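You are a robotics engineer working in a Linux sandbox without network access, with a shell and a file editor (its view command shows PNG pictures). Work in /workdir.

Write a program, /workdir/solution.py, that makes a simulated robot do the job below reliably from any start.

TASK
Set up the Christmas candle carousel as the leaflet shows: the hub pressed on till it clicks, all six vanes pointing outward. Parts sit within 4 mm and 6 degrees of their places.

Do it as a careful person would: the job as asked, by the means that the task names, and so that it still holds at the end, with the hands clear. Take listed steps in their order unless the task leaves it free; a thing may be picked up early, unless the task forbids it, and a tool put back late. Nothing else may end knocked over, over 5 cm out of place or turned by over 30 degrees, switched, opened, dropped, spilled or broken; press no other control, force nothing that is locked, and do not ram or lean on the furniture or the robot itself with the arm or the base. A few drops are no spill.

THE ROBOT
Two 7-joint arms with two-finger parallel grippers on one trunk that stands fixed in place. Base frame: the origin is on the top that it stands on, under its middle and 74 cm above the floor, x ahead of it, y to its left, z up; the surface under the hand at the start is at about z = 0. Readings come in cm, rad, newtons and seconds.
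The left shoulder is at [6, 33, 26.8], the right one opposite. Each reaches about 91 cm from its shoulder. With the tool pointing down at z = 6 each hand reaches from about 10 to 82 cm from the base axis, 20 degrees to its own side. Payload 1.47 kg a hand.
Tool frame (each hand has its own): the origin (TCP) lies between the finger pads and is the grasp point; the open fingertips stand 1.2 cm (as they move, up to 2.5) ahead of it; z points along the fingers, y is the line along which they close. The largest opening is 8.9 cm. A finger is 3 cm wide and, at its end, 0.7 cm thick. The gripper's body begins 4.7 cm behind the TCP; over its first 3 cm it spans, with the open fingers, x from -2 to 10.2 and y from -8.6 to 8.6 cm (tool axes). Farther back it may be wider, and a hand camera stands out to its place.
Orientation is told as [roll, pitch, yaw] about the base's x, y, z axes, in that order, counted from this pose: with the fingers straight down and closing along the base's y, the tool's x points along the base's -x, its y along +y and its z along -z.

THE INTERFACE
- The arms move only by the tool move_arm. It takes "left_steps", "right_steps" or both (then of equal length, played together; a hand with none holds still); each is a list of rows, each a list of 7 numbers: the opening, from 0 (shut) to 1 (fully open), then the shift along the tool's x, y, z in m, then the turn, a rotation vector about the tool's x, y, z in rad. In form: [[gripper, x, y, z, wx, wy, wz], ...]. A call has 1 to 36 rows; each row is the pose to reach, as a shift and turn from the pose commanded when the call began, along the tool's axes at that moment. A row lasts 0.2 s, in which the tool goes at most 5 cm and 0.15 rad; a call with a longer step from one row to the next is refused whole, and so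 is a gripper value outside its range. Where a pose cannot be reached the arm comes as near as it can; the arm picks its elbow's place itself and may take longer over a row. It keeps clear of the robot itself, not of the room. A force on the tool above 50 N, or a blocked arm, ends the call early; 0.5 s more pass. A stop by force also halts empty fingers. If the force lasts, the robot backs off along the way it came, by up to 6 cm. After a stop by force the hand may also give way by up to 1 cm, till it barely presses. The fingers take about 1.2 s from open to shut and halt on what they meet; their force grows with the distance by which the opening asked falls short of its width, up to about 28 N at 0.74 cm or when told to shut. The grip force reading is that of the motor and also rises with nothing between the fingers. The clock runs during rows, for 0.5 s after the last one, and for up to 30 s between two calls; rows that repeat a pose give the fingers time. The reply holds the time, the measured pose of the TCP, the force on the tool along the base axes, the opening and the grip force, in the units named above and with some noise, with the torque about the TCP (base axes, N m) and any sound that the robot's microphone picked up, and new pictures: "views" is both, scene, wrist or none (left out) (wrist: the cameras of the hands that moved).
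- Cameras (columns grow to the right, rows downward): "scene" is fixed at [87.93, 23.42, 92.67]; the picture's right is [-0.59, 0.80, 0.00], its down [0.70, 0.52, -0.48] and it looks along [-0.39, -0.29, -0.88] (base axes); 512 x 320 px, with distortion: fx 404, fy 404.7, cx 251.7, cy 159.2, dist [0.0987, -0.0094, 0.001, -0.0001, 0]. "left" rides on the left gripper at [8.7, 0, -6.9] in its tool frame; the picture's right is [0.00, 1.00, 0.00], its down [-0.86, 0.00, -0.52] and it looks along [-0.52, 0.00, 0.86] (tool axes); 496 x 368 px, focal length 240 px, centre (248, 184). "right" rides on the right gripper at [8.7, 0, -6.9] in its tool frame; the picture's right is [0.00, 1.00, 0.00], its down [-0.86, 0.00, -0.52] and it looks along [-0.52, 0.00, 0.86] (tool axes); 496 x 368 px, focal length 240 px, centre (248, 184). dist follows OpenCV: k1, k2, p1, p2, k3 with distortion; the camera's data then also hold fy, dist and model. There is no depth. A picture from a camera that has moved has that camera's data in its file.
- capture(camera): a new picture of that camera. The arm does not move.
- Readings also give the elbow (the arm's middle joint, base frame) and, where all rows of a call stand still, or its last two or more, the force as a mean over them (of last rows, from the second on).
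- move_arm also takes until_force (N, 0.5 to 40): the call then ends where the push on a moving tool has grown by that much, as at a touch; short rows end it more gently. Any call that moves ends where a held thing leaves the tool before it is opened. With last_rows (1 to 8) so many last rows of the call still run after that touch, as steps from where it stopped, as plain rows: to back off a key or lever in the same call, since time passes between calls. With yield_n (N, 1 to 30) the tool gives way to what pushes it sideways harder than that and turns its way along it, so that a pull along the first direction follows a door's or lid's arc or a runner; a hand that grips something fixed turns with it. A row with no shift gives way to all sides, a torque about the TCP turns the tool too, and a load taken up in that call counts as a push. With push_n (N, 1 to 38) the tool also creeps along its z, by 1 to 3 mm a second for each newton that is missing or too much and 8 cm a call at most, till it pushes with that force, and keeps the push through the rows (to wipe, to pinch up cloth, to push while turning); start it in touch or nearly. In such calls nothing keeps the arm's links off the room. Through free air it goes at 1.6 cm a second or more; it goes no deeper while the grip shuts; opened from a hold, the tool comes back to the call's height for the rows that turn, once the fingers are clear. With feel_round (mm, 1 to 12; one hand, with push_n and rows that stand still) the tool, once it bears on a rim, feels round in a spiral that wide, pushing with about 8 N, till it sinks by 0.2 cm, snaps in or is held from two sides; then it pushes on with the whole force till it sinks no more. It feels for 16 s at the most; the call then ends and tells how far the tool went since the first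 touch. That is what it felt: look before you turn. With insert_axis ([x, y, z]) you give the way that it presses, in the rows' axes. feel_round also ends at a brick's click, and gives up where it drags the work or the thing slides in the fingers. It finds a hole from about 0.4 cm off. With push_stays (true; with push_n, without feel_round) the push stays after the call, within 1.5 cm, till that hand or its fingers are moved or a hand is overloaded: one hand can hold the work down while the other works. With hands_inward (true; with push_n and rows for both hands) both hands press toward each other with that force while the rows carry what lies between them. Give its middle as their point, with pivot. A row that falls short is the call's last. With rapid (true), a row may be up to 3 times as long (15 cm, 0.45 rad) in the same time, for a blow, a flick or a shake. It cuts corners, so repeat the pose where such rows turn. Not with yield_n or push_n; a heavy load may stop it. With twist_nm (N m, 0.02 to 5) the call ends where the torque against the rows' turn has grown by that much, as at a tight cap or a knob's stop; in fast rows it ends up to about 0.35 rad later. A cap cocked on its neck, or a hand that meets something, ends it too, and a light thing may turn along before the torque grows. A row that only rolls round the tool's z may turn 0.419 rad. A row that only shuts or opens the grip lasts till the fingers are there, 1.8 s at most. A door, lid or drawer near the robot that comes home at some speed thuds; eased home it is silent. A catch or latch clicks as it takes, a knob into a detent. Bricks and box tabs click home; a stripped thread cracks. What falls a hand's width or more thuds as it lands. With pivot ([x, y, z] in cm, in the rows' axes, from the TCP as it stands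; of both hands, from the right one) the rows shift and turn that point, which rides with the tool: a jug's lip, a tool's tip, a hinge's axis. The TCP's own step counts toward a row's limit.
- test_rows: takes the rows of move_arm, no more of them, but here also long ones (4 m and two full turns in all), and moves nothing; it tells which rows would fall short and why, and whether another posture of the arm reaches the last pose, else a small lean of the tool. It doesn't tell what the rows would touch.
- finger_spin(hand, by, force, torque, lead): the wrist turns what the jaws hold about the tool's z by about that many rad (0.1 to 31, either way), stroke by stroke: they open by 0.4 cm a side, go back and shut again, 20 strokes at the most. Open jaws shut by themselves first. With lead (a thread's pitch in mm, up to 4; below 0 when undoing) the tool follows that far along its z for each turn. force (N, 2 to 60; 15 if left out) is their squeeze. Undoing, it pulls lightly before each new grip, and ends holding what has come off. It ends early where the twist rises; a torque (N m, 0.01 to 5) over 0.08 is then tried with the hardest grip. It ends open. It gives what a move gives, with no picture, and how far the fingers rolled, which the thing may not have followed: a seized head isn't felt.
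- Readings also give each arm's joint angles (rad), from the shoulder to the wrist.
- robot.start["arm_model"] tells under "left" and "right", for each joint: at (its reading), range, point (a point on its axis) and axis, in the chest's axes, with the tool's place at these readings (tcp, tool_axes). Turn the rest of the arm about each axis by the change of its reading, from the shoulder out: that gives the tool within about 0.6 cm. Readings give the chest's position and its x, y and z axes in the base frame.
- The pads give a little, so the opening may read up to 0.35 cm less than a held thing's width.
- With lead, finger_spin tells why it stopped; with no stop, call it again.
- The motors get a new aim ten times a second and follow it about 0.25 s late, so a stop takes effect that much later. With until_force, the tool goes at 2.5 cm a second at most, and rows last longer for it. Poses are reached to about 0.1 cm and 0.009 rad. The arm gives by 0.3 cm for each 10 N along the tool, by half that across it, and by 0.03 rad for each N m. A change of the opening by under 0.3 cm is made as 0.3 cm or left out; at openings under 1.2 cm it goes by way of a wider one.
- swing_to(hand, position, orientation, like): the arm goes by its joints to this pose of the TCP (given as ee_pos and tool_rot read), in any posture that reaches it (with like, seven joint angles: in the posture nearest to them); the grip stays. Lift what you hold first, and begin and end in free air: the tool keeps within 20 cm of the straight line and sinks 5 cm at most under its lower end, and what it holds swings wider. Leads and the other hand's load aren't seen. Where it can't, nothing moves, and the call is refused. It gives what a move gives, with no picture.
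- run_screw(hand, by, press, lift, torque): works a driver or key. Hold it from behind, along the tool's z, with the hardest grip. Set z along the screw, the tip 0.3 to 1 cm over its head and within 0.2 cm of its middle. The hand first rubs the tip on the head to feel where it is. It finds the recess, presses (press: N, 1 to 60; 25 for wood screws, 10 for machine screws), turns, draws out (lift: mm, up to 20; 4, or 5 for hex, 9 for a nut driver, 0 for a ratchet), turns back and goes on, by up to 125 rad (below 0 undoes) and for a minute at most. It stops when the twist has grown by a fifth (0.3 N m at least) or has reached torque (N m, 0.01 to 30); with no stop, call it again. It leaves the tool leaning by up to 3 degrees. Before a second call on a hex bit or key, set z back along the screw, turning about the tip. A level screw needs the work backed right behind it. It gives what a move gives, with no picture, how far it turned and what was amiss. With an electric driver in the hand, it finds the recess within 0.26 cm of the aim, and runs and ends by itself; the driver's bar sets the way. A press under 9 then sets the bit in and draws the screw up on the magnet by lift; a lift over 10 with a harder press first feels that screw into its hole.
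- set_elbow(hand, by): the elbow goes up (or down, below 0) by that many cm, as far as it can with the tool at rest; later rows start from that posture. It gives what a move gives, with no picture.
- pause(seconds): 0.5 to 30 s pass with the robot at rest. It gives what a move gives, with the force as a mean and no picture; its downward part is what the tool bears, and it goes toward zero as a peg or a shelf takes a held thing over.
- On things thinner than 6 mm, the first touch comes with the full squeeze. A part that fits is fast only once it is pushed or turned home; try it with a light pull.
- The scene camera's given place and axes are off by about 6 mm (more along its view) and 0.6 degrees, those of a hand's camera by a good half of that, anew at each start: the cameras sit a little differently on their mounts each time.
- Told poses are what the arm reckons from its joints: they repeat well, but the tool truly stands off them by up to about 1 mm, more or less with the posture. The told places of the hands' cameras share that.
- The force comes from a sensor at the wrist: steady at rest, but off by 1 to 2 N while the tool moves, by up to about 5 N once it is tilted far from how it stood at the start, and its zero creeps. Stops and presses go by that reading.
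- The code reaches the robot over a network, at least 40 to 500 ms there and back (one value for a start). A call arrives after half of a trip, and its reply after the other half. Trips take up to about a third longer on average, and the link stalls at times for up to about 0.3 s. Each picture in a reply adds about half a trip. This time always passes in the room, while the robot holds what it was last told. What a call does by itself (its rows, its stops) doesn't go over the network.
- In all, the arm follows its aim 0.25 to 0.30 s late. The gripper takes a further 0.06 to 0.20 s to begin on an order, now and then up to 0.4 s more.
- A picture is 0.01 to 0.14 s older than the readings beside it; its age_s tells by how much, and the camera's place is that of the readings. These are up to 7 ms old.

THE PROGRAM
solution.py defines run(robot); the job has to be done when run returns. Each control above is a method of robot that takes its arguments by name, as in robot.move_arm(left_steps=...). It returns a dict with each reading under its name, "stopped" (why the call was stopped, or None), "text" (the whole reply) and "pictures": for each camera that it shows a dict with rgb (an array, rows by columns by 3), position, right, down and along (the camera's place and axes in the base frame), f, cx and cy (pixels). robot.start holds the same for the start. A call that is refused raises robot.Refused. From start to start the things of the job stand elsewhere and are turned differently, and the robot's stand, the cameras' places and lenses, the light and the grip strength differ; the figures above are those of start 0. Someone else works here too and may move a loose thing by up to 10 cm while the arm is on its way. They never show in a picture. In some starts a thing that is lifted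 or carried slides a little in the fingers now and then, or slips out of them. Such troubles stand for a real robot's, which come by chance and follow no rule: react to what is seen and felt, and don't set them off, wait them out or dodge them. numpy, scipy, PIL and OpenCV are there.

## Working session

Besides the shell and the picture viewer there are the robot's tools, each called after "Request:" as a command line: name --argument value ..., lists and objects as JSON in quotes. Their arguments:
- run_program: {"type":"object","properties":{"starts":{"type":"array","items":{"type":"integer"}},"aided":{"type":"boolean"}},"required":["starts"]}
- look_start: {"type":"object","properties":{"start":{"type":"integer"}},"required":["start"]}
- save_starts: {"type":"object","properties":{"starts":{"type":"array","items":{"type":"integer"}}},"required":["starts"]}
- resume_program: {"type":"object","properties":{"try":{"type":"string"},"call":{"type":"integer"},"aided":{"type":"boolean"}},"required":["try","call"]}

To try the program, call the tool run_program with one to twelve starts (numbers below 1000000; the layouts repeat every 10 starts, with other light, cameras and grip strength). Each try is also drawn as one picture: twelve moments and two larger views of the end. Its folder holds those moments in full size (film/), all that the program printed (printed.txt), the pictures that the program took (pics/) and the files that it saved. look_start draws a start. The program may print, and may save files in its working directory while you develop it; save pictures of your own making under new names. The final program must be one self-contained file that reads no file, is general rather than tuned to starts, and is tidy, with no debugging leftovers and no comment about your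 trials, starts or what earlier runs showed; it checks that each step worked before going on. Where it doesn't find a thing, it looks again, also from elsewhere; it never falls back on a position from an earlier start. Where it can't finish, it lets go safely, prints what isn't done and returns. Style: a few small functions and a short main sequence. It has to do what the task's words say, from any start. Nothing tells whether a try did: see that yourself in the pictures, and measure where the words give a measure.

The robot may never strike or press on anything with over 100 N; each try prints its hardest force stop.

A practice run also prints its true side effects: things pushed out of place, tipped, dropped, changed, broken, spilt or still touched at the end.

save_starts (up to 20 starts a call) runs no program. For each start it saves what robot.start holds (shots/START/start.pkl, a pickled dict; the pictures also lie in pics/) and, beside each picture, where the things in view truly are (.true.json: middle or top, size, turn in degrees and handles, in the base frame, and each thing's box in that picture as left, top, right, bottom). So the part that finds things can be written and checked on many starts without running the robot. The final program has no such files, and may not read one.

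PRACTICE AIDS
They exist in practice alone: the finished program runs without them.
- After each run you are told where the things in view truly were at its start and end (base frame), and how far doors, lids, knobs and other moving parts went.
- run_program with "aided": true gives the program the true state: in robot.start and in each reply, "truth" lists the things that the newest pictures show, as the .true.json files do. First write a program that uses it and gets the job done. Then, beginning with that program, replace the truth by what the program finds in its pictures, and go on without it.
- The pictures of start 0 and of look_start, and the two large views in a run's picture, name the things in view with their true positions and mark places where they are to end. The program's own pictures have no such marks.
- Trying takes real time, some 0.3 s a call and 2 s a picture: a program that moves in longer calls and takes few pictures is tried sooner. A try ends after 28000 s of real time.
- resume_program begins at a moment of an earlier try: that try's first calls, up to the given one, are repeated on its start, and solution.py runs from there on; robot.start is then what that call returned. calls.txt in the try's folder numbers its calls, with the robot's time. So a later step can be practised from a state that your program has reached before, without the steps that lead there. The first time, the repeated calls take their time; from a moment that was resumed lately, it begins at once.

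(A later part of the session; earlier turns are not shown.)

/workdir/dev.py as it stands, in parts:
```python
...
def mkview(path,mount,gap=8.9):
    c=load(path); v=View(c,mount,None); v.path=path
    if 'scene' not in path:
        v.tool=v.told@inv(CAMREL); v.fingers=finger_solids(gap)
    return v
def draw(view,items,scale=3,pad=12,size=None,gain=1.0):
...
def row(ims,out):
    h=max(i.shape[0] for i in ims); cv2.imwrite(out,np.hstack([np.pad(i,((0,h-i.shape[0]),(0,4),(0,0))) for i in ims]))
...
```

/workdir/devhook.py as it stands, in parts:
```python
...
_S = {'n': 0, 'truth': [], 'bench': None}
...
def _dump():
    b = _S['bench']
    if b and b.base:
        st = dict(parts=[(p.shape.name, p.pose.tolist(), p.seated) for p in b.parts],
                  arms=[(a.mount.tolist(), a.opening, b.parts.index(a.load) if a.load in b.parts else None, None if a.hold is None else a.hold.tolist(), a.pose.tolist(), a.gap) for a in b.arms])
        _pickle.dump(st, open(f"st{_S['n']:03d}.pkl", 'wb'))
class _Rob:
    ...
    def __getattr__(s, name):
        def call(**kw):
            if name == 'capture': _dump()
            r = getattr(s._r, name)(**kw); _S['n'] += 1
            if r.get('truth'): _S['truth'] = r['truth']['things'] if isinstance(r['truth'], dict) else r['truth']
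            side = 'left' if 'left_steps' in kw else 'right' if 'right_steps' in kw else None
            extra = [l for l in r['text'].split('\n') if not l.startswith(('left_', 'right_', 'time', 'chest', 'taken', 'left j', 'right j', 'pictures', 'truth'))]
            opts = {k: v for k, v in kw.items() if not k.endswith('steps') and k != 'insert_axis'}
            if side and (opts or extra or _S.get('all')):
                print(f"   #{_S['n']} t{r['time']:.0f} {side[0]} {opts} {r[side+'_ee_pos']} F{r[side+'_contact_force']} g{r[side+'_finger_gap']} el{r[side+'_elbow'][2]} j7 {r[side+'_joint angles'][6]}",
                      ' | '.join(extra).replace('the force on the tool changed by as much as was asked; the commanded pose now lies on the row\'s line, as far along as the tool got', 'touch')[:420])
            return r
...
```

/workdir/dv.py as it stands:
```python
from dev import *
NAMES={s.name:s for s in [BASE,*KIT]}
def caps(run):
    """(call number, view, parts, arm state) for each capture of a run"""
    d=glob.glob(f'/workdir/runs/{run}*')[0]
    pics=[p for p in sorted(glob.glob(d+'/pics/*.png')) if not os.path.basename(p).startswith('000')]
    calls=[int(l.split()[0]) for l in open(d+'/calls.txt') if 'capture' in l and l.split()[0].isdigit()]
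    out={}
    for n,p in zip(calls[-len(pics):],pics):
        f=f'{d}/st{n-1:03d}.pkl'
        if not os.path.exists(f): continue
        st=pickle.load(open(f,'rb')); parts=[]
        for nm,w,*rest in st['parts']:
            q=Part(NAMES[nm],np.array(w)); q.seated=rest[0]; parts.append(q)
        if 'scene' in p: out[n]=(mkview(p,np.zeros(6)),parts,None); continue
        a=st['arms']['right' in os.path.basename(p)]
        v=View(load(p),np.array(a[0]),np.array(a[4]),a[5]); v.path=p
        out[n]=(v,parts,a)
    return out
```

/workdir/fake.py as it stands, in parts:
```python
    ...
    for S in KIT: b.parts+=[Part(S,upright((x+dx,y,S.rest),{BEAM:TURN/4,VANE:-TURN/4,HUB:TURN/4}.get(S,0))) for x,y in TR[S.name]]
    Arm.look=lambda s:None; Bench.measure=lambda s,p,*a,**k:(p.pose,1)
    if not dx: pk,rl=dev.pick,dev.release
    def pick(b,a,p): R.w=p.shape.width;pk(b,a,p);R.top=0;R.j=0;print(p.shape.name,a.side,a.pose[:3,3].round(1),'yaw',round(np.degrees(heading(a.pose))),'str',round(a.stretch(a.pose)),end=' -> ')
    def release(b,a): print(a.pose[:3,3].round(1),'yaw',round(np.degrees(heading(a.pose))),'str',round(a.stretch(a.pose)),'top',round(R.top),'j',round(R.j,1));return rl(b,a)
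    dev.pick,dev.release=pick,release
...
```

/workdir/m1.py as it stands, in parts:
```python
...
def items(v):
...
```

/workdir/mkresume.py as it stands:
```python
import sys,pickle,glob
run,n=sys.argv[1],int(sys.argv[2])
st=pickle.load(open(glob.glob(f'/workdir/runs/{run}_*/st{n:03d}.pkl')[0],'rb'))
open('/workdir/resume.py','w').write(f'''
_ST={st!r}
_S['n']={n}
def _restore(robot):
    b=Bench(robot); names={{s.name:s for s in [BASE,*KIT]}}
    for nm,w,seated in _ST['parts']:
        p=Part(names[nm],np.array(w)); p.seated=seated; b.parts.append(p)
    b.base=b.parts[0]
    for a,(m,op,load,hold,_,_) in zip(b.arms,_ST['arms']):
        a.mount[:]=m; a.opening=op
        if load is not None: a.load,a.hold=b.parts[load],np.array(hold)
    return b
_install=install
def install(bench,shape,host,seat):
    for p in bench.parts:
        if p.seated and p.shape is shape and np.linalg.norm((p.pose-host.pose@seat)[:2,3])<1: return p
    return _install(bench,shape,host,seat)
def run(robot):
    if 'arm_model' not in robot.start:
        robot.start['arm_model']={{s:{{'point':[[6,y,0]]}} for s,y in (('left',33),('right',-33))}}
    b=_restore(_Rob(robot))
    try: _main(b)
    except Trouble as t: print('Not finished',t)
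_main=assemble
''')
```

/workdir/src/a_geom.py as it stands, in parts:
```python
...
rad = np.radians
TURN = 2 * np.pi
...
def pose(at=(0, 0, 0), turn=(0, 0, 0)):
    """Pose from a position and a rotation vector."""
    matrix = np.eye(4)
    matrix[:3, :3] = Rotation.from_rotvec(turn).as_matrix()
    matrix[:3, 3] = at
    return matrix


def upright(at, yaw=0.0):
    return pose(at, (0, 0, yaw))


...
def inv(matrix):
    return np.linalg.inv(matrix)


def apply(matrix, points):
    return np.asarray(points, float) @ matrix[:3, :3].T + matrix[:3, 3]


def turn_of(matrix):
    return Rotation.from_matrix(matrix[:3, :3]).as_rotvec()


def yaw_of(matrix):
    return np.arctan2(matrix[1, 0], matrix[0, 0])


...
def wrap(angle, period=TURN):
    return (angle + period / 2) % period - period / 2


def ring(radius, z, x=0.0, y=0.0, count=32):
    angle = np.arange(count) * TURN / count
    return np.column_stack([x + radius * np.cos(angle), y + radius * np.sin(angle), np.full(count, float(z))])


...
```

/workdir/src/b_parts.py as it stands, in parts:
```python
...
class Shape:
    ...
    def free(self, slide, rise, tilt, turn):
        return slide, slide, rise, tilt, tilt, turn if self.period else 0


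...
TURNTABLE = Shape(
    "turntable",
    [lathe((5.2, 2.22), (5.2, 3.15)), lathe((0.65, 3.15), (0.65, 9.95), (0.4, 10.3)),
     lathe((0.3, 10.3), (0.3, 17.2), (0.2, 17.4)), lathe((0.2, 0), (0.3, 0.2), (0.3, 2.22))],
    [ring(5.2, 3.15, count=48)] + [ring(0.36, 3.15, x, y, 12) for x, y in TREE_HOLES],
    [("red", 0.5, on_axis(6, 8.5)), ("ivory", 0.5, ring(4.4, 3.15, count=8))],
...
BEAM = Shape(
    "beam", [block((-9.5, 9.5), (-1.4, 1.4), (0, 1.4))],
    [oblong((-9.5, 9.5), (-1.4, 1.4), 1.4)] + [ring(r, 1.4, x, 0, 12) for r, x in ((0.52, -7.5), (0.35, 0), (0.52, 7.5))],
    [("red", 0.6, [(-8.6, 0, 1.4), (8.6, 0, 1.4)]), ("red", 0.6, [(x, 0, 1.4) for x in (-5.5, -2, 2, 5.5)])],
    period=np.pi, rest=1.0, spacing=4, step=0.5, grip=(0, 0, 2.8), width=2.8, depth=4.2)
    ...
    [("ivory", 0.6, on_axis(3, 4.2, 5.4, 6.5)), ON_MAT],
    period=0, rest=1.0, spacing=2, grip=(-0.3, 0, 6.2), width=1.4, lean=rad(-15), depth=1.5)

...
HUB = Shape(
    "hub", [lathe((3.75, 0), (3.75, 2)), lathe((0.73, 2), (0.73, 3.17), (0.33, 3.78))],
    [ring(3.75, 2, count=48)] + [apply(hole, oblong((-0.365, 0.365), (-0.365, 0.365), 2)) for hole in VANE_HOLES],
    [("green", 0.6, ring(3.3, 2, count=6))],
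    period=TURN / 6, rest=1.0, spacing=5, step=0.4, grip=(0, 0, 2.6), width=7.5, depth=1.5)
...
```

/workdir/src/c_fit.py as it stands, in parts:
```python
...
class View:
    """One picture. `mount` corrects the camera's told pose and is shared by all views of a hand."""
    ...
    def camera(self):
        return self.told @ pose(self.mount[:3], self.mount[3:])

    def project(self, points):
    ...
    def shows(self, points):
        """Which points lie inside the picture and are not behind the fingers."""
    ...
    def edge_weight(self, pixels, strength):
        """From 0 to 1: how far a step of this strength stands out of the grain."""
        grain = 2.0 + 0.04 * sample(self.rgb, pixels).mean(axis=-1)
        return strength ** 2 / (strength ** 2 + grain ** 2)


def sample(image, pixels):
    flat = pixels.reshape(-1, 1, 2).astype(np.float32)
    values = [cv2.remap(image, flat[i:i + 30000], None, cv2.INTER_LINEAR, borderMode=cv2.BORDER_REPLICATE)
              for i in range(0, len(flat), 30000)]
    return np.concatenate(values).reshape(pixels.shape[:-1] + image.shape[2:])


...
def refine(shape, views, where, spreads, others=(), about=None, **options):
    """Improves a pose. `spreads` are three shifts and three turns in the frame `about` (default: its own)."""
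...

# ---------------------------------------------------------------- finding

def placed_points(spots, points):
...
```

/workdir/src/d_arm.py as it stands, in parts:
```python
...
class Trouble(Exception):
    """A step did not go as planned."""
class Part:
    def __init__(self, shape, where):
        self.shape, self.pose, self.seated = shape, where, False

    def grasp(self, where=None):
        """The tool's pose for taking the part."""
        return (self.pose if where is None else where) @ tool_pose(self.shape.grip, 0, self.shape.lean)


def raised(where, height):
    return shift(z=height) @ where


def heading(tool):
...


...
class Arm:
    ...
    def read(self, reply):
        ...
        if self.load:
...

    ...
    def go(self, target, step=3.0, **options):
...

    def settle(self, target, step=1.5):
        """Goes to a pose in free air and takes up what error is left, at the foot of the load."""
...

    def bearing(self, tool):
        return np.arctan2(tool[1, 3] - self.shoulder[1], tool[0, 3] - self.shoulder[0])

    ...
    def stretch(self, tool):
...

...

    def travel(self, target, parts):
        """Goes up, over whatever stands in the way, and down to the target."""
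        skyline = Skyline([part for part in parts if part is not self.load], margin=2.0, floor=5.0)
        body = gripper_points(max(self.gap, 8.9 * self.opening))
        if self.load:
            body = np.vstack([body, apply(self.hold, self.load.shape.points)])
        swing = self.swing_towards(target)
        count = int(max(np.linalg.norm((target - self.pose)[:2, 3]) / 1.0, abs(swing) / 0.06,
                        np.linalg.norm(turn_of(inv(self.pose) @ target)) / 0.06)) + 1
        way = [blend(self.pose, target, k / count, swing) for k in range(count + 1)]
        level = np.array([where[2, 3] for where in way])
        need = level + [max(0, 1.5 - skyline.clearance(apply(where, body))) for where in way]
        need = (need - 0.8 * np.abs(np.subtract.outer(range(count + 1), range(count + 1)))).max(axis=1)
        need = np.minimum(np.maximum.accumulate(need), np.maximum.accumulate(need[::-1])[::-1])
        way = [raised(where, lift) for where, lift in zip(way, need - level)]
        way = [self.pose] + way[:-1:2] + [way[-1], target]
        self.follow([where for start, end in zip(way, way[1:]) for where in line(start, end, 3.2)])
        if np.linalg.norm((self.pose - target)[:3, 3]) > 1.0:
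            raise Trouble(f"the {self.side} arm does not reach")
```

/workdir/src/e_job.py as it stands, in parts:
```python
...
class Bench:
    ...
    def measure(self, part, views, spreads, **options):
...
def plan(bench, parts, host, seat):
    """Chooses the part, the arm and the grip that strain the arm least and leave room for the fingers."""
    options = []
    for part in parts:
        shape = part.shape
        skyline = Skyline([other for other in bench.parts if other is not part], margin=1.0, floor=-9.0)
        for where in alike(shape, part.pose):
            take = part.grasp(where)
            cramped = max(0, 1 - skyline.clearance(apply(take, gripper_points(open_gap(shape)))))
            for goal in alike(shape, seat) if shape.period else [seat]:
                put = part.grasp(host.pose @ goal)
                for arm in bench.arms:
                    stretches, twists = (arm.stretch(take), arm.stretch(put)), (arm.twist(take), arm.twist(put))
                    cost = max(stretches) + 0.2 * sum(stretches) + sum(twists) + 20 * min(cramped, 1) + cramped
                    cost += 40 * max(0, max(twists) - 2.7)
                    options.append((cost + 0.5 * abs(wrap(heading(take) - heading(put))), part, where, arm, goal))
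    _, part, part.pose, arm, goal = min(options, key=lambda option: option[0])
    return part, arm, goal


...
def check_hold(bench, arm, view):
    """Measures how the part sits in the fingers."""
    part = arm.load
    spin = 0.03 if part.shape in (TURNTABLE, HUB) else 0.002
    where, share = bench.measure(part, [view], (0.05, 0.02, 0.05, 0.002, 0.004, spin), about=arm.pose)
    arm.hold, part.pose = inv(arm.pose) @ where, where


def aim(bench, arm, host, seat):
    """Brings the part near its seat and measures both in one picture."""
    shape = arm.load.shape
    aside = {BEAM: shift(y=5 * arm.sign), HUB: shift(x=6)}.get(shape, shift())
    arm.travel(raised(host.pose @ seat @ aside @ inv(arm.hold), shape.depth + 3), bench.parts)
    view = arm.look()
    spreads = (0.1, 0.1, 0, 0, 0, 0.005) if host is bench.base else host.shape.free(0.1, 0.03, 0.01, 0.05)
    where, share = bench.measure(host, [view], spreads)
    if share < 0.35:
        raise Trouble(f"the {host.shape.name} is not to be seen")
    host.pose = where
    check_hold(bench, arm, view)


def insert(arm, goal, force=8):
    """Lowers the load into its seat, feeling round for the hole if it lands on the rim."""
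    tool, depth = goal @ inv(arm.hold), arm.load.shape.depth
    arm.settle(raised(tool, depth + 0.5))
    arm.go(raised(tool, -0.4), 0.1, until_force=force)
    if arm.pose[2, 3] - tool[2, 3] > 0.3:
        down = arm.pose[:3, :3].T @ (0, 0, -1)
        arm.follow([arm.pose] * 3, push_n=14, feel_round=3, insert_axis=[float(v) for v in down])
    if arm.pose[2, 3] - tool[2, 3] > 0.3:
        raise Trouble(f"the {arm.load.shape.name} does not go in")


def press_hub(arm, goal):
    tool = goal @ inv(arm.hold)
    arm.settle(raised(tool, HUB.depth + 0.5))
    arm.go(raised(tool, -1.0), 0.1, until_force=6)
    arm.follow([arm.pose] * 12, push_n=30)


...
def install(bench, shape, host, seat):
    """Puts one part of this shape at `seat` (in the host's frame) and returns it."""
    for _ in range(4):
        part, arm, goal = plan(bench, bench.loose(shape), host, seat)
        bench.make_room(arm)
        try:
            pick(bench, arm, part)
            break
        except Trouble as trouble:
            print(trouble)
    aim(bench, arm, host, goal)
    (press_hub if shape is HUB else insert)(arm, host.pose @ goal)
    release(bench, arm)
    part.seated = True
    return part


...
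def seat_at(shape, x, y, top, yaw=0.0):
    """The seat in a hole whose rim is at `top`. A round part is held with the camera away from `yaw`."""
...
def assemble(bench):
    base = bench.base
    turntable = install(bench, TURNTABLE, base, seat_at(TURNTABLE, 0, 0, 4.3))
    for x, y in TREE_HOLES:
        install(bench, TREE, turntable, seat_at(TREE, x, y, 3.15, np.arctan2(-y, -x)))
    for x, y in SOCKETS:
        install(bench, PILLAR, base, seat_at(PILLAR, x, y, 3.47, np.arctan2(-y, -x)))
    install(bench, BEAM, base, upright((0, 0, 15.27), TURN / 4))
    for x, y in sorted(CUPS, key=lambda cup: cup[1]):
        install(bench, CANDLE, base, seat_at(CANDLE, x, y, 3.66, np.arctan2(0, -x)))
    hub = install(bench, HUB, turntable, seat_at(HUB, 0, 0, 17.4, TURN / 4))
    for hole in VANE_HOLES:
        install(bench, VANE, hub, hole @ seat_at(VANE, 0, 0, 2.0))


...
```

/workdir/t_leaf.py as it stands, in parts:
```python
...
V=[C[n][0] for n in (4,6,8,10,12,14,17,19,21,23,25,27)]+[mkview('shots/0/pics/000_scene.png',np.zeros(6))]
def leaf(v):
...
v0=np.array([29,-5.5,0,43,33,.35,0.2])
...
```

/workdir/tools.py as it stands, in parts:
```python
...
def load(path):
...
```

View /workdir/v/a.png

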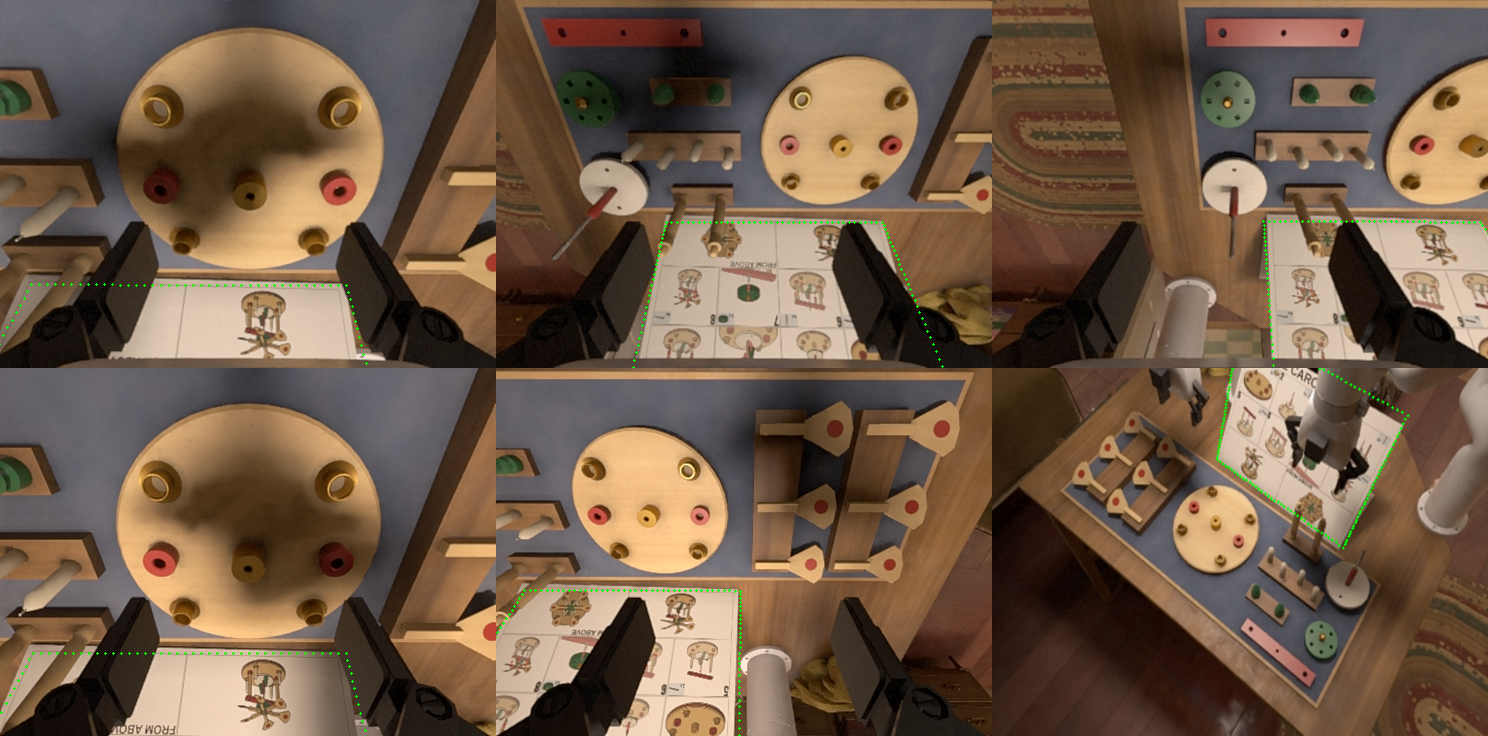

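```bash
cd /workdir && cat >> t_leaf.py <<'E'
from scipy.optimize import minimize
def score(v,views,blur):
    tot=0;Q=leaf(v)
    for vw in views:
        for a,b in zip(Q,np.roll(Q,-1,0)):
            P=np.linspace(a,b,50);ok=(apply(inv(vw.camera()),P)[:,2]>3)&vw.shows(P)
            if ok.sum()<2: continue
            uv=vw.project(P[ok]);d=uv[-1]-uv[0];n=np.array([d[1],-d[0]])/np.linalg.norm(d)
            if n@(vw.project(Q.mean(0)[None])[0]-uv.mean(0))<0:n=-n
            L=np.log(vw.rgb[...,2]+5)
            tot+=np.clip(np.mean([sample(L,uv+k*n)-sample(L,uv-k*n) for k in np.linspace(.5,blur,4)],0),0,.8).sum()
    return tot
v=v0.copy();sc=np.array([1,1,.02,1,1,.03,0])
for blur in(10,5,2.5): 
    r=minimize(lambda d:-score(v+d*sc,[V[i] for i in(1,3,4,5,7,9,10,12)],blur),np.zeros(7),method='Powell',options=dict(xtol=.02,ftol=1e-3));v=v+r.x*sc;print(v,leaf(v)[2:].round(1).tolist())
for i in list(range(10))+[11,15,19,21,25]:
    vw=[mkview(f'shots/{i}/pics/000_{s}.png',np.zeros(6)) for s in('scene','left','right')]
    best=max((score(v+(dx,dy,0,0,0,0,0),vw,5),dx,dy) for dx in np.arange(-4,8,1) for dy in np.arange(-14,8,1))
    w=v+(best[1],best[2],0,0,0,0,0);s2=np.array([1,1,.02,0,1,0,0])
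    r=minimize(lambda d:-score(w+d*s2,vw,3),np.zeros(7),method='Powell',options=dict(xtol=.02,ftol=1e-3));w=w+r.x*s2
    print(i,round(-r.fun),w.round(2),leaf(w)[2:].round(1).tolist())
E
python3 t_leaf.py
```

```text
[30.103 -5.3   -0.034 42.168  8.629  0.499  0.2  ] [[26.7, 15.9, 7.8], [25.3, -26.2, 7.8]]
[30.265 -5.372 -0.037 42.375  8.48   0.51   0.2  ] [[26.9, 16.0, 7.6], [25.3, -26.4, 7.6]]
[30.314 -5.466 -0.038 42.363  8.46   0.511  0.2  ] [[27.0, 15.9, 7.6], [25.4, -26.5, 7.6]]
0 144 [30.53 -5.57 -0.03 42.36  9.49  0.51  0.2 ] [[26.6, 15.8, 8.5], [25.2, -26.6, 8.5]]
1 215 [ 33.11 -19.77  -0.04  42.36   8.63   0.51   0.2 ] [[29.8, 1.6, 7.7], [27.9, -40.7, 7.7]]
2 158 [29.6  -3.18  0.05 42.36  5.39  0.51  0.2 ] [[25.9, 17.8, 4.9], [28.1, -24.5, 4.9]]
3 115 [31.11 -3.43 -0.02 42.36  9.91  0.51  0.2 ] [[26.6, 17.8, 8.8], [25.9, -24.5, 8.8]]
4 146 [30.23 -4.41 -0.03 42.36  3.77  0.51  0.2 ] [[29.0, 16.8, 3.5], [27.7, -25.5, 3.5]]
5 155 [31.34 -8.97 -0.   42.36  9.74  0.51  0.2 ] [[26.7, 12.2, 8.7], [26.5, -30.1, 8.7]]
6 156 [28.92 -4.83 -0.05 42.36 14.02  0.51  0.2 ] [[23.2, 16.7, 12.4], [21.0, -25.6, 12.4]]
7 118 [26.86 -5.36  0.02 42.36  8.99  0.51  0.2 ] [[22.0, 15.7, 8.0], [22.9, -26.6, 8.0]]
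8 143 [31.95 -3.21 -0.01 42.36  9.98  0.51  0.2 ] [[27.4, 18.0, 8.9], [26.8, -24.3, 8.9]]
9 253 [ 34.13 -14.76   0.02  42.36  10.3    0.51   0.2 ] [[28.8, 6.3, 9.2], [29.4, -36.0, 9.2]]
11 221 [ 33.67 -19.8   -0.04  42.36   1.92   0.51   0.2 ] [[33.6, 1.4, 1.9], [31.9, -40.9, 1.9]]
15 140 [30.98 -9.28 -0.01 42.36  9.21  0.51  0.2 ] [[26.6, 11.9, 8.2], [26.3, -30.4, 8.2]]
19 157 [ 32.99 -15.26  -0.02  42.36   7.26   0.51   0.2 ] [[29.9, 6.0, 6.5], [29.0, -36.4, 6.5]]
21 144 [ 32.25 -18.11  -0.04  42.36   9.91   0.51   0.2 ] [[28.2, 3.3, 8.8], [26.6, -39.1, 8.8]]
25 178 [30.53 -9.65 -0.03 42.36  9.45  0.51  0.2 ] [[26.6, 11.7, 8.4], [25.2, -30.7, 8.4]]
```

```bash
cd /workdir && python3 - <<'E'
from dv import *
C=caps('010_start0')
ims=[]
for n in (61,82,103,122,159):
    v,parts,a=C[n]; p=parts[a[2]]; w=v.tool@np.array(a[3])
    for c0,c1 in((2,.04),(0.7,.04)):
        View.edge_weight=lambda s,px,st:st**2/(st**2+(c0+c1*sample(s.rgb,px).mean(axis=-1))**2)
        w2,sh=refine(p.shape,[v],w,(.05,.1,.05,.03,.004,.002),about=v.tool)
        d=inv(v.tool)@w2@inv(w)@v.tool
        print(n,p.shape.name,c0,round(sh,2),d[:3,3],np.degrees(turn_of(d)),'foot',(w2-w)[:3,3])
    ims.append(draw(v,[(p.shape,w2)],scale=6,pad=10,size=(420,900),gain=2.0))
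    g=cv2.Sobel(v.rgb,-1,1,0,scale=.125);b=v.rgb.mean(2)
    print('   noise',[(lo,round(float(np.median(np.linalg.norm(g,axis=2)[(b>lo)&(b<hi)])),2)) for lo,hi in((0,10),(10,20),(20,40),(40,80),(80,160),(160,250)) if ((b>lo)&(b<hi)).any()])
row(ims,'v/a.png')
E
```

```text
61 tree 2 0.58 [-0.055 -0.11  -0.054] [ 0.762 -0.025 -0.   ] foot [ 0.031 -0.16   0.071]
61 tree 0.7 0.67 [-0.057 -0.109 -0.056] [ 0.768 -0.024 -0.   ] foot [ 0.033 -0.16   0.074]
   noise [(0, 1.29), (10, 0.9), (20, 0.69), (40, 2.15), (80, 0.97), (160, 1.44)]
82 tree 2 0.57 [-0.05   0.09  -0.056] [ 1.246 -0.012 -0.003] foot [-0.025 -0.009  0.072]
82 tree 0.7 0.62 [-0.049  0.091 -0.059] [ 1.308 -0.009 -0.003] foot [-0.024 -0.005  0.074]
   noise [(0, 0.68), (10, 0.95), (20, 0.72), (40, 1.48), (80, 1.45), (160, 1.04)]
103 pillar 2 0.63 [ 0.009 -0.043 -0.006] [-0.133  0.032  0.   ] foot [ 0.015 -0.016  0.006]
103 pillar 0.7 0.7 [ 0.01  -0.044 -0.006] [-0.141  0.031  0.   ] foot [ 0.013 -0.016  0.006]
   noise [(0, 0.66), (10, 0.65), (20, 1.09), (40, 1.09), (80, 2.53), (160, 0.79)]
122 pillar 2 0.64 [-0.028 -0.079 -0.037] [-0.246  0.027  0.   ] foot [-0.027 -0.022  0.037]
122 pillar 0.7 0.7 [-0.029 -0.08  -0.037] [-0.244  0.029  0.   ] foot [-0.028 -0.022  0.038]
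   noise [(0, 0.5), (10, 0.71), (20, 1.34), (40, 1.09), (80, 1.99), (160, 0.57)]
159 candle 2 0.66 [-0.001 -0.014  0.011] [-0.325 -0.022  0.001] foot [-0.007 -0.021 -0.01 ]
159 candle 0.7 0.66 [-0.001 -0.014  0.011] [-0.328 -0.023  0.001] foot [-0.007 -0.021 -0.01 ]
   noise [(0, 0.54), (10, 0.74), (20, 1.2), (40, 1.01), (80, 1.41), (160, 1.29)]
```

View /workdir/v/a.png

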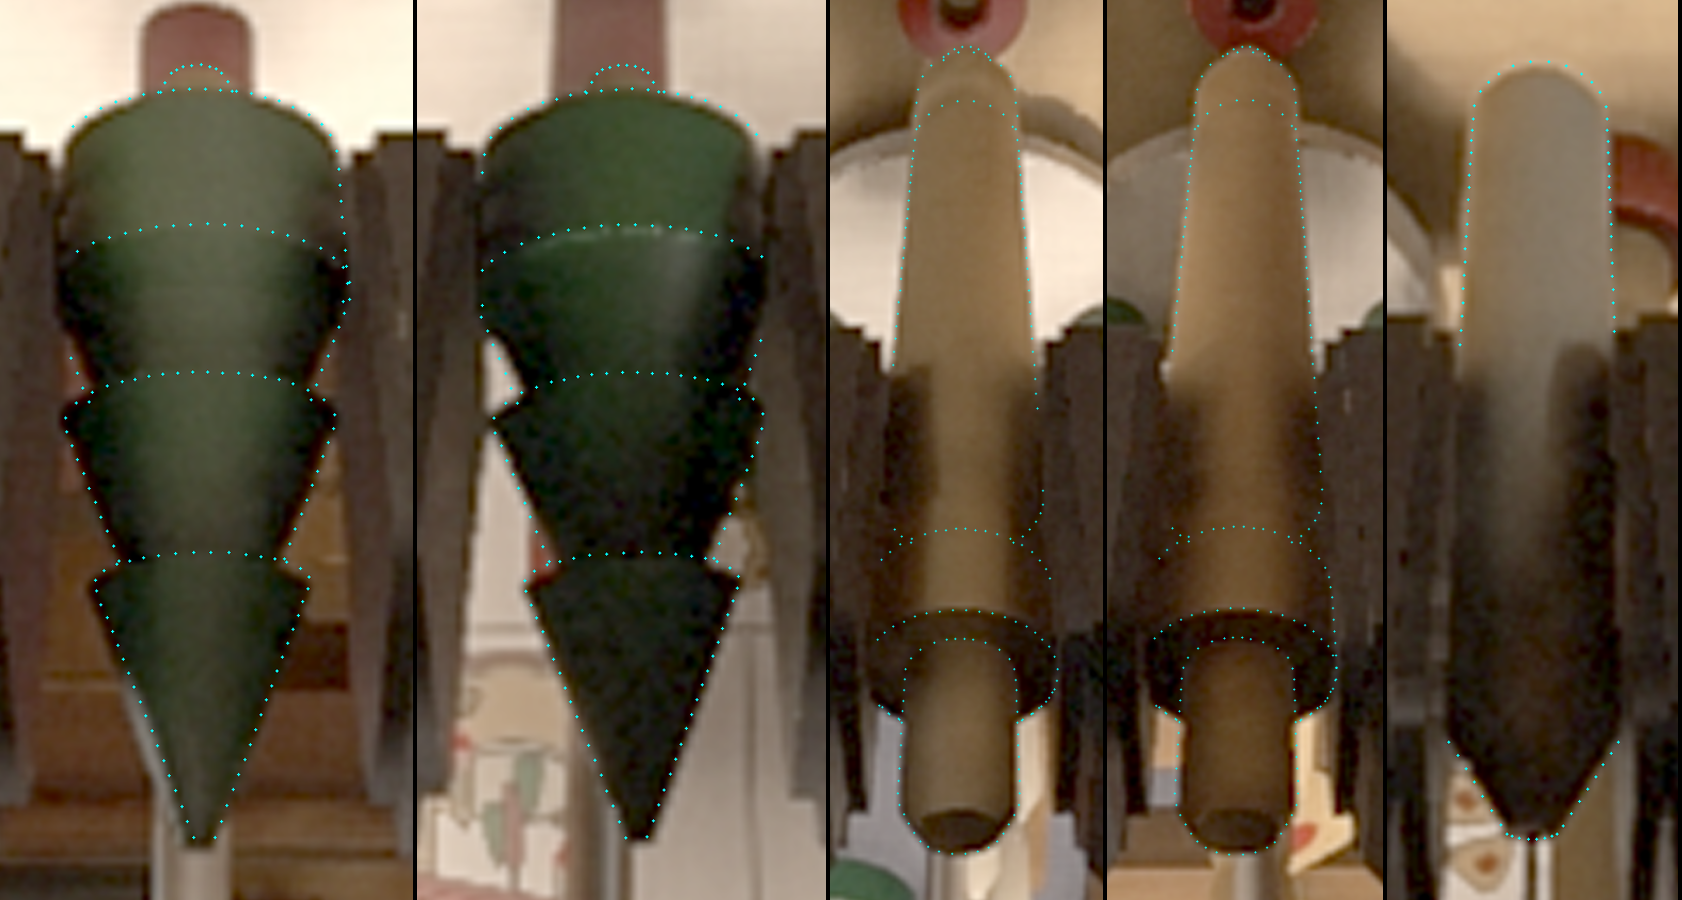

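```bash
cd /workdir && python3 - <<'E'
def sub(f,a,b):
    s=open(f).read(); assert s.count(a)==1,(f,a,s.count(a)); open(f,'w').write(s.replace(a,b))
sub('src/b_parts.py',"grip=(-0.3, 0, 6.2), width=1.4, lean=rad(-15)","grip=(-0.4, 0, 6.2), width=1.4, lean=rad(-12)")
sub('src/c_fit.py',"grain = 2.0 + 0.04 *","grain = 1.4 + 0.045 *")
sub('src/c_fit.py','''# ---------------------------------------------------------------- finding
''','''def turn_to_holes(view, where, holes, reach):
    """Turns a pose about its axis, by up to `reach`, till the holes lie on the darkest spots."""
    def darkness(turned):
        middles = apply(turned, holes)
        shown = view.shows(middles)
        inside, outside = (np.log(3 + sample(view.rgb, view.project(middles[:, None] + ring(radius, 0, count=10))).mean(axis=2))
                           for radius in (0.17, 0.6))
        return (shown * (np.percentile(outside, 30, axis=1) - inside.mean(axis=1))).sum()

    return max((where @ upright((0, 0, 0), yaw) for yaw in np.arange(-reach, reach, rad(1))), key=darkness)


# ---------------------------------------------------------------- finding
''')
sub('src/d_arm.py','''        self.shape, self.pose, self.seated = shape, where, False
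''','''        self.shape, self.pose, self.seated = shape, where, False
        self.carried = []  # the parts that are seated on this one

    def move(self, where):
        for part in self.carried:
            part.move(where @ inv(self.pose) @ part.pose)
        self.pose = where
''')
s=open('src/d_arm.py').read()
a=s.index('    def bearing(self');b=s.index('    def travel(self')
s=s[:a]+'''    def wrist(self, tool):
        """From the shoulder to the wrist."""
        return apply(tool, (0, 0, -24.7)) - self.shoulder

    def twist(self, tool):
        """The tool's heading, counted from the one at which the last joint is in the middle of its range."""
        x, y, _ = self.wrist(tool)
        return wrap(heading(tool) - np.pi - np.arctan2(y, x))

    def swing_towards(self, target):
        """The turn round the vertical that keeps the last joint within its range."""
        joint = self.sign * self.wrist_angle
        rough = self.twist(target) - joint - wrap(self.twist(self.pose) - joint)
        return rough + wrap(heading(target) - heading(self.pose) - rough)

'''+s[b:]
open('src/d_arm.py','w').write(s)
sub('src/e_job.py','''                    stretches, twists = (arm.stretch(take), arm.stretch(put)), (arm.twist(take), arm.twist(put))
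''','''                    stretches = [np.linalg.norm(arm.wrist(tool)) for tool in (take, put)]
                    twists = [abs(arm.twist(tool)) for tool in (take, put)]
''')
sub('src/e_job.py','max(0, max(twists) - 2.7)','sum(max(0, twist - 2.3) for twist in twists)')
sub('src/e_job.py','''    where, share = bench.measure(part, [view], (0.05, 0.02, 0.05, 0.002, 0.004, spin), about=arm.pose)''',
'''    where, share = bench.measure(part, [view], (0.05, 0.12, 0.05, 0.02, 0.004, spin), about=arm.pose)''')
sub('src/e_job.py','''    where, share = bench.measure(host, [view], spreads)
    if share < 0.35:
        raise Trouble(f"the {host.shape.name} is not to be seen")
    host.pose = where
''','''    if host.shape in (TURNTABLE, HUB):
        hole = apply(seat, [(0, 0, shape.depth)])
        host.move(turn_to_holes(view, host.pose, hole, rad(28)))
    where, share = bench.measure(host, [view], spreads)
    if share < 0.35:
        raise Trouble(f"the {host.shape.name} is not to be seen")
    host.move(where)
''')
s=open('src/e_job.py').read()
a=s.index('def insert(');b=s.index('def press_hub(')
s=s[:a]+'''def insert(arm, goal):
    """Lowers the load into its seat. Where it lands on the rim it is lifted and tried a little aside."""
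    depth = arm.load.shape.depth
    for ahead, aside in [(0, 0), (1, 0), (-1, 0), (0, 1), (0, -1), (2, 0), (-2, 0)]:
        tool = goal @ inv(arm.hold)
        tool[:3, 3] += apply(upright((0, 0, 0), heading(tool)), (0.12 * ahead, 0.1 * aside, 0))
        arm.settle(raised(tool, depth + 0.4))
        arm.go(raised(tool, -0.5), 0.1, until_force=10)
        if arm.pose[2, 3] - tool[2, 3] < 0.3:
            return
    raise Trouble(f"the {arm.load.shape.name} does not go in")


'''+s[b:]
s=s.replace('''    part.seated = True
''','''    part.seated = True
    host.carried.append(part)
''').replace("    install(bench, BEAM, base,","    beam = install(bench, BEAM, base,").replace(
"install(bench, HUB, turntable, seat_at(HUB, 0, 0, 17.4, TURN / 4))","install(bench, HUB, beam, seat_at(HUB, 0, 0, 4.3))")
open('src/e_job.py','w').write(s)
sub('devhook.py',"if side and (opts or extra or _S.get('all')):","""with open('log.pkl','ab') as f: _pickle.dump((_S['n'],name,kw,{k:v for k,v in r.items() if k not in('pictures',)}),f)
            if side and (opts or extra or _S.get('all')):""")
sub('devhook.py',"el{r[side+'_elbow'][2]}","el{r[side+'_elbow']}")
sub('devhook.py',"parts=[(p.shape.name, p.pose.tolist(), p.seated) for p in b.parts]","parts=[(p.shape.name, p.pose.tolist(), p.seated, [b.parts.index(c) for c in p.carried]) for p in b.parts]")
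sub('mkresume.py',"for nm,w,seated in _ST","for nm,w,seated,_ in _ST")
sub('mkresume.py',"    b.base=b.parts[0]\n","    b.base=b.parts[0]\n    for p,q in zip(b.parts,_ST['parts']): p.carried=[b.parts[i] for i in q[3]]\n")
sub('fake.py',"round(a.stretch(a.pose)),end","round(np.linalg.norm(a.wrist(a.pose))),'tw',round(a.twist(a.pose),1),end")
sub('fake.py',"round(a.stretch(a.pose)),'top'","round(np.linalg.norm(a.wrist(a.pose))),'tw',round(a.twist(a.pose),1),'top'")
sub('fake.py',"Arm.look=lambda s:None;","Arm.look=lambda s:None; dev.turn_to_holes=lambda v,w,*a:w;")
E
python3 fake.py; python3 - <<'E'
import os; os.chdir('/workdir')
from dv import *
C=caps('010_start0')
for n,h in((61,(3.56,0,3.15)),(82,(-3.56,0,3.15))):
    v,parts,a=C[n];t=parts[1]
    w=turn_to_holes(v,t.pose,[h],rad(28));print(np.degrees(yaw_of(t.pose)),np.degrees(yaw_of(w)),apply(w,h))
    w,sh=refine(TURNTABLE,[v],w,TURNTABLE.free(.1,.03,.01,.05));print(np.degrees(yaw_of(w)),apply(w,h),sh)
E
```

```text
turntable left [39.3 21.7 19.3] yaw 180 str 39 tw 0.3 -> [ 46.8 -13.5  17.6] yaw 180 str 64 tw 0.9 top 30 j 0.9
tree left [53.8 12.   8.2] yaw -90 str 49 tw 1.8 -> [ 42.7 -13.5   8.3] yaw 0 str 54 tw -2.1 top 25 j 2.2
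tree right [53.8  4.   8.2] yaw 90 str 55 tw -2.1 -> [ 50.9 -13.5   8.3] yaw 180 str 58 tw -0.3 top 23 j 2.7
pillar right [36.8  4.5 16.7] yaw -120 str 51 tw 0.2 -> [ 46.8 -21.   15. ] yaw 90 str 44 tw -1.9 top 34 j 2.3
pillar right [36.8 11.  16.7] yaw -120 str 56 tw 0.1 -> [46.8 -6.  15. ] yaw -90 str 51 tw 1.0 top 22 j 0.5
beam left [60.8 15.5  6.8] yaw 90 str 58 tw -1.3 -> [ 46.8 -13.5  18.6] yaw 90 str 64 tw -0.7 top 26 j 1.2
candle right [45.3  3.4 10.2] yaw -90 str 58 tw 0.8 -> [ 53.7 -20.    8.9] yaw 180 str 55 tw -0.2 top 25 j 0.7
candle left [46.3 16.2 10.2] yaw 60 str 44 tw -1.6 -> [ 39.9 -20.    8.9] yaw 0 str 61 tw -2.1 top 25 j 2.1
candle right [46.8  7.3 10.2] yaw 150 str 59 tw -1.2 -> [53.7 -7.   8.9] yaw 180 str 59 tw -0.5 top 21 j 1.8
candle left [45.  11.8 10.2] yaw 30 str 43 tw -2.0 -> [39.9 -7.   8.9] yaw 0 str 50 tw -2.2 top 20 j 2.2
hub left [52.8 22.5  6.6] yaw 150 str 48 tw -0.3 -> [ 46.8 -13.5  20.2] yaw 150 str 64 tw 0.3 top 26 j 0.4
vane right [ 38.3 -31.6   9.4] yaw -90 str 33 tw 1.5 -> [ 43.2 -11.5  21.8] yaw 150 str 47 tw -1.0 top 27 j 1.5
vane right [ 38.3 -44.6   9.4] yaw -90 str 35 tw 1.9 -> [ 43.2 -15.6  21.8] yaw -150 str 46 tw 0.1 top 27 j 1.5
vane right [ 48.3 -44.6   9.4] yaw -90 str 44 tw 1.8 -> [ 46.8 -17.6  21.8] yaw -90 str 48 tw 1.2 top 27 j 1.4
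vane right [ 58.3 -31.6   9.4] yaw -90 str 53 tw 1.5 -> [ 50.4 -15.6  21.8] yaw -30 str 52 tw 2.2 top 27 j 1.8
vane right [ 58.3 -44.6   9.4] yaw -90 str 54 tw 1.8 -> [ 50.4 -11.5  21.8] yaw 30 str 53 tw -3.1 top 27 j 3.5
vane right [ 48.3 -31.6   9.4] yaw -90 str 43 tw 1.5 -> [46.8 -9.4 21.8] yaw 90 str 51 tw -2.1 top 27 j 2.5
205 575.9999999999999
turntable left [44.3 21.7 19.3] yaw 180 str 43 tw 0.3 -> [ 51.8 -13.5  17.6] yaw 180 str 67 tw 0.8 top 30 j 0.8
tree left [58.8 12.   8.2] yaw -90 str 54 tw 1.8 -> [ 47.7 -13.5   8.3] yaw 0 str 57 tw -2.2 top 25 j 2.3
tree right [58.8  4.   8.2] yaw 90 str 60 tw -2.1 -> [ 55.9 -13.5   8.3] yaw 180 str 62 tw -0.3 top 23 j 2.6
pillar right [41.8  4.5 16.7] yaw -120 str 54 tw 0.2 -> [ 51.8 -21.   15. ] yaw 90 str 49 tw -1.8 top 34 j 2.3
pillar right [41.8 11.  16.7] yaw -120 str 59 tw 0.2 -> [51.8 -6.  15. ] yaw -90 str 55 tw 1.0 top 22 j 0.6
beam left [65.8 15.5  6.8] yaw 90 str 62 tw -1.3 -> [ 51.8 -13.5  18.6] yaw 90 str 67 tw -0.8 top 26 j 1.3
candle right [50.3 11.6 10.2] yaw 90 str 60 tw -2.3 -> [ 58.7 -20.    8.9] yaw 180 str 60 tw -0.2 top 25 j 2.8
candle left [51.2 16.3 10.2] yaw 30 str 46 tw -2.2 -> [ 44.9 -20.    8.9] yaw 0 str 63 tw -2.1 top 25 j 2.2
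candle right [50.5  3.3 10.2] yaw -120 str 63 tw 0.3 -> [58.7 -7.   8.9] yaw 180 str 64 tw -0.4 top 25 j 0.9
candle left [51.2  7.3 10.2] yaw 30 str 50 tw -2.0 -> [44.9 -7.   8.9] yaw 0 str 53 tw -2.3 top 21 j 2.3
hub left [57.8 22.5  6.6] yaw 150 str 53 tw -0.3 -> [ 51.8 -13.5  20.2] yaw 150 str 68 tw 0.3 top 26 j 0.3
vane right [ 43.3 -31.6   9.4] yaw -90 str 38 tw 1.5 -> [ 48.2 -11.5  21.8] yaw 150 str 51 tw -1.0 top 27 j 1.4
vane right [ 43.3 -44.6   9.4] yaw -90 str 40 tw 1.9 -> [ 48.2 -15.5  21.8] yaw -150 str 50 tw 0.1 top 27 j 1.4
vane right [ 53.3 -44.6   9.4] yaw -90 str 49 tw 1.8 -> [ 51.8 -17.6  21.8] yaw -90 str 52 tw 1.2 top 27 j 1.4
vane right [ 63.3 -31.6   9.4] yaw -90 str 58 tw 1.5 -> [ 55.4 -15.6  21.8] yaw -30 str 56 tw 2.3 top 27 j 1.8
vane right [ 63.3 -44.6   9.4] yaw -90 str 59 tw 1.8 -> [ 55.4 -11.4  21.8] yaw 30 str 57 tw -3.0 top 27 j 3.5
vane right [ 53.3 -31.6   9.4] yaw -90 str 48 tw 1.5 -> [51.8 -9.4 21.8] yaw 90 str 55 tw -2.0 top 27 j 2.5
205 579.1999999999998
179.69722788884621 -178.30270439961942 [ 43.297 -13.591   6.336]
179.97622667448783 [ 43.26  -13.65    6.317] 0.6083302655543686
179.68877497450453 -171.31127137614502 [ 50.339 -13.117   6.289]
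-173.49689376424087 [ 50.489 -13.07    6.253] 0.6260931719082329
```

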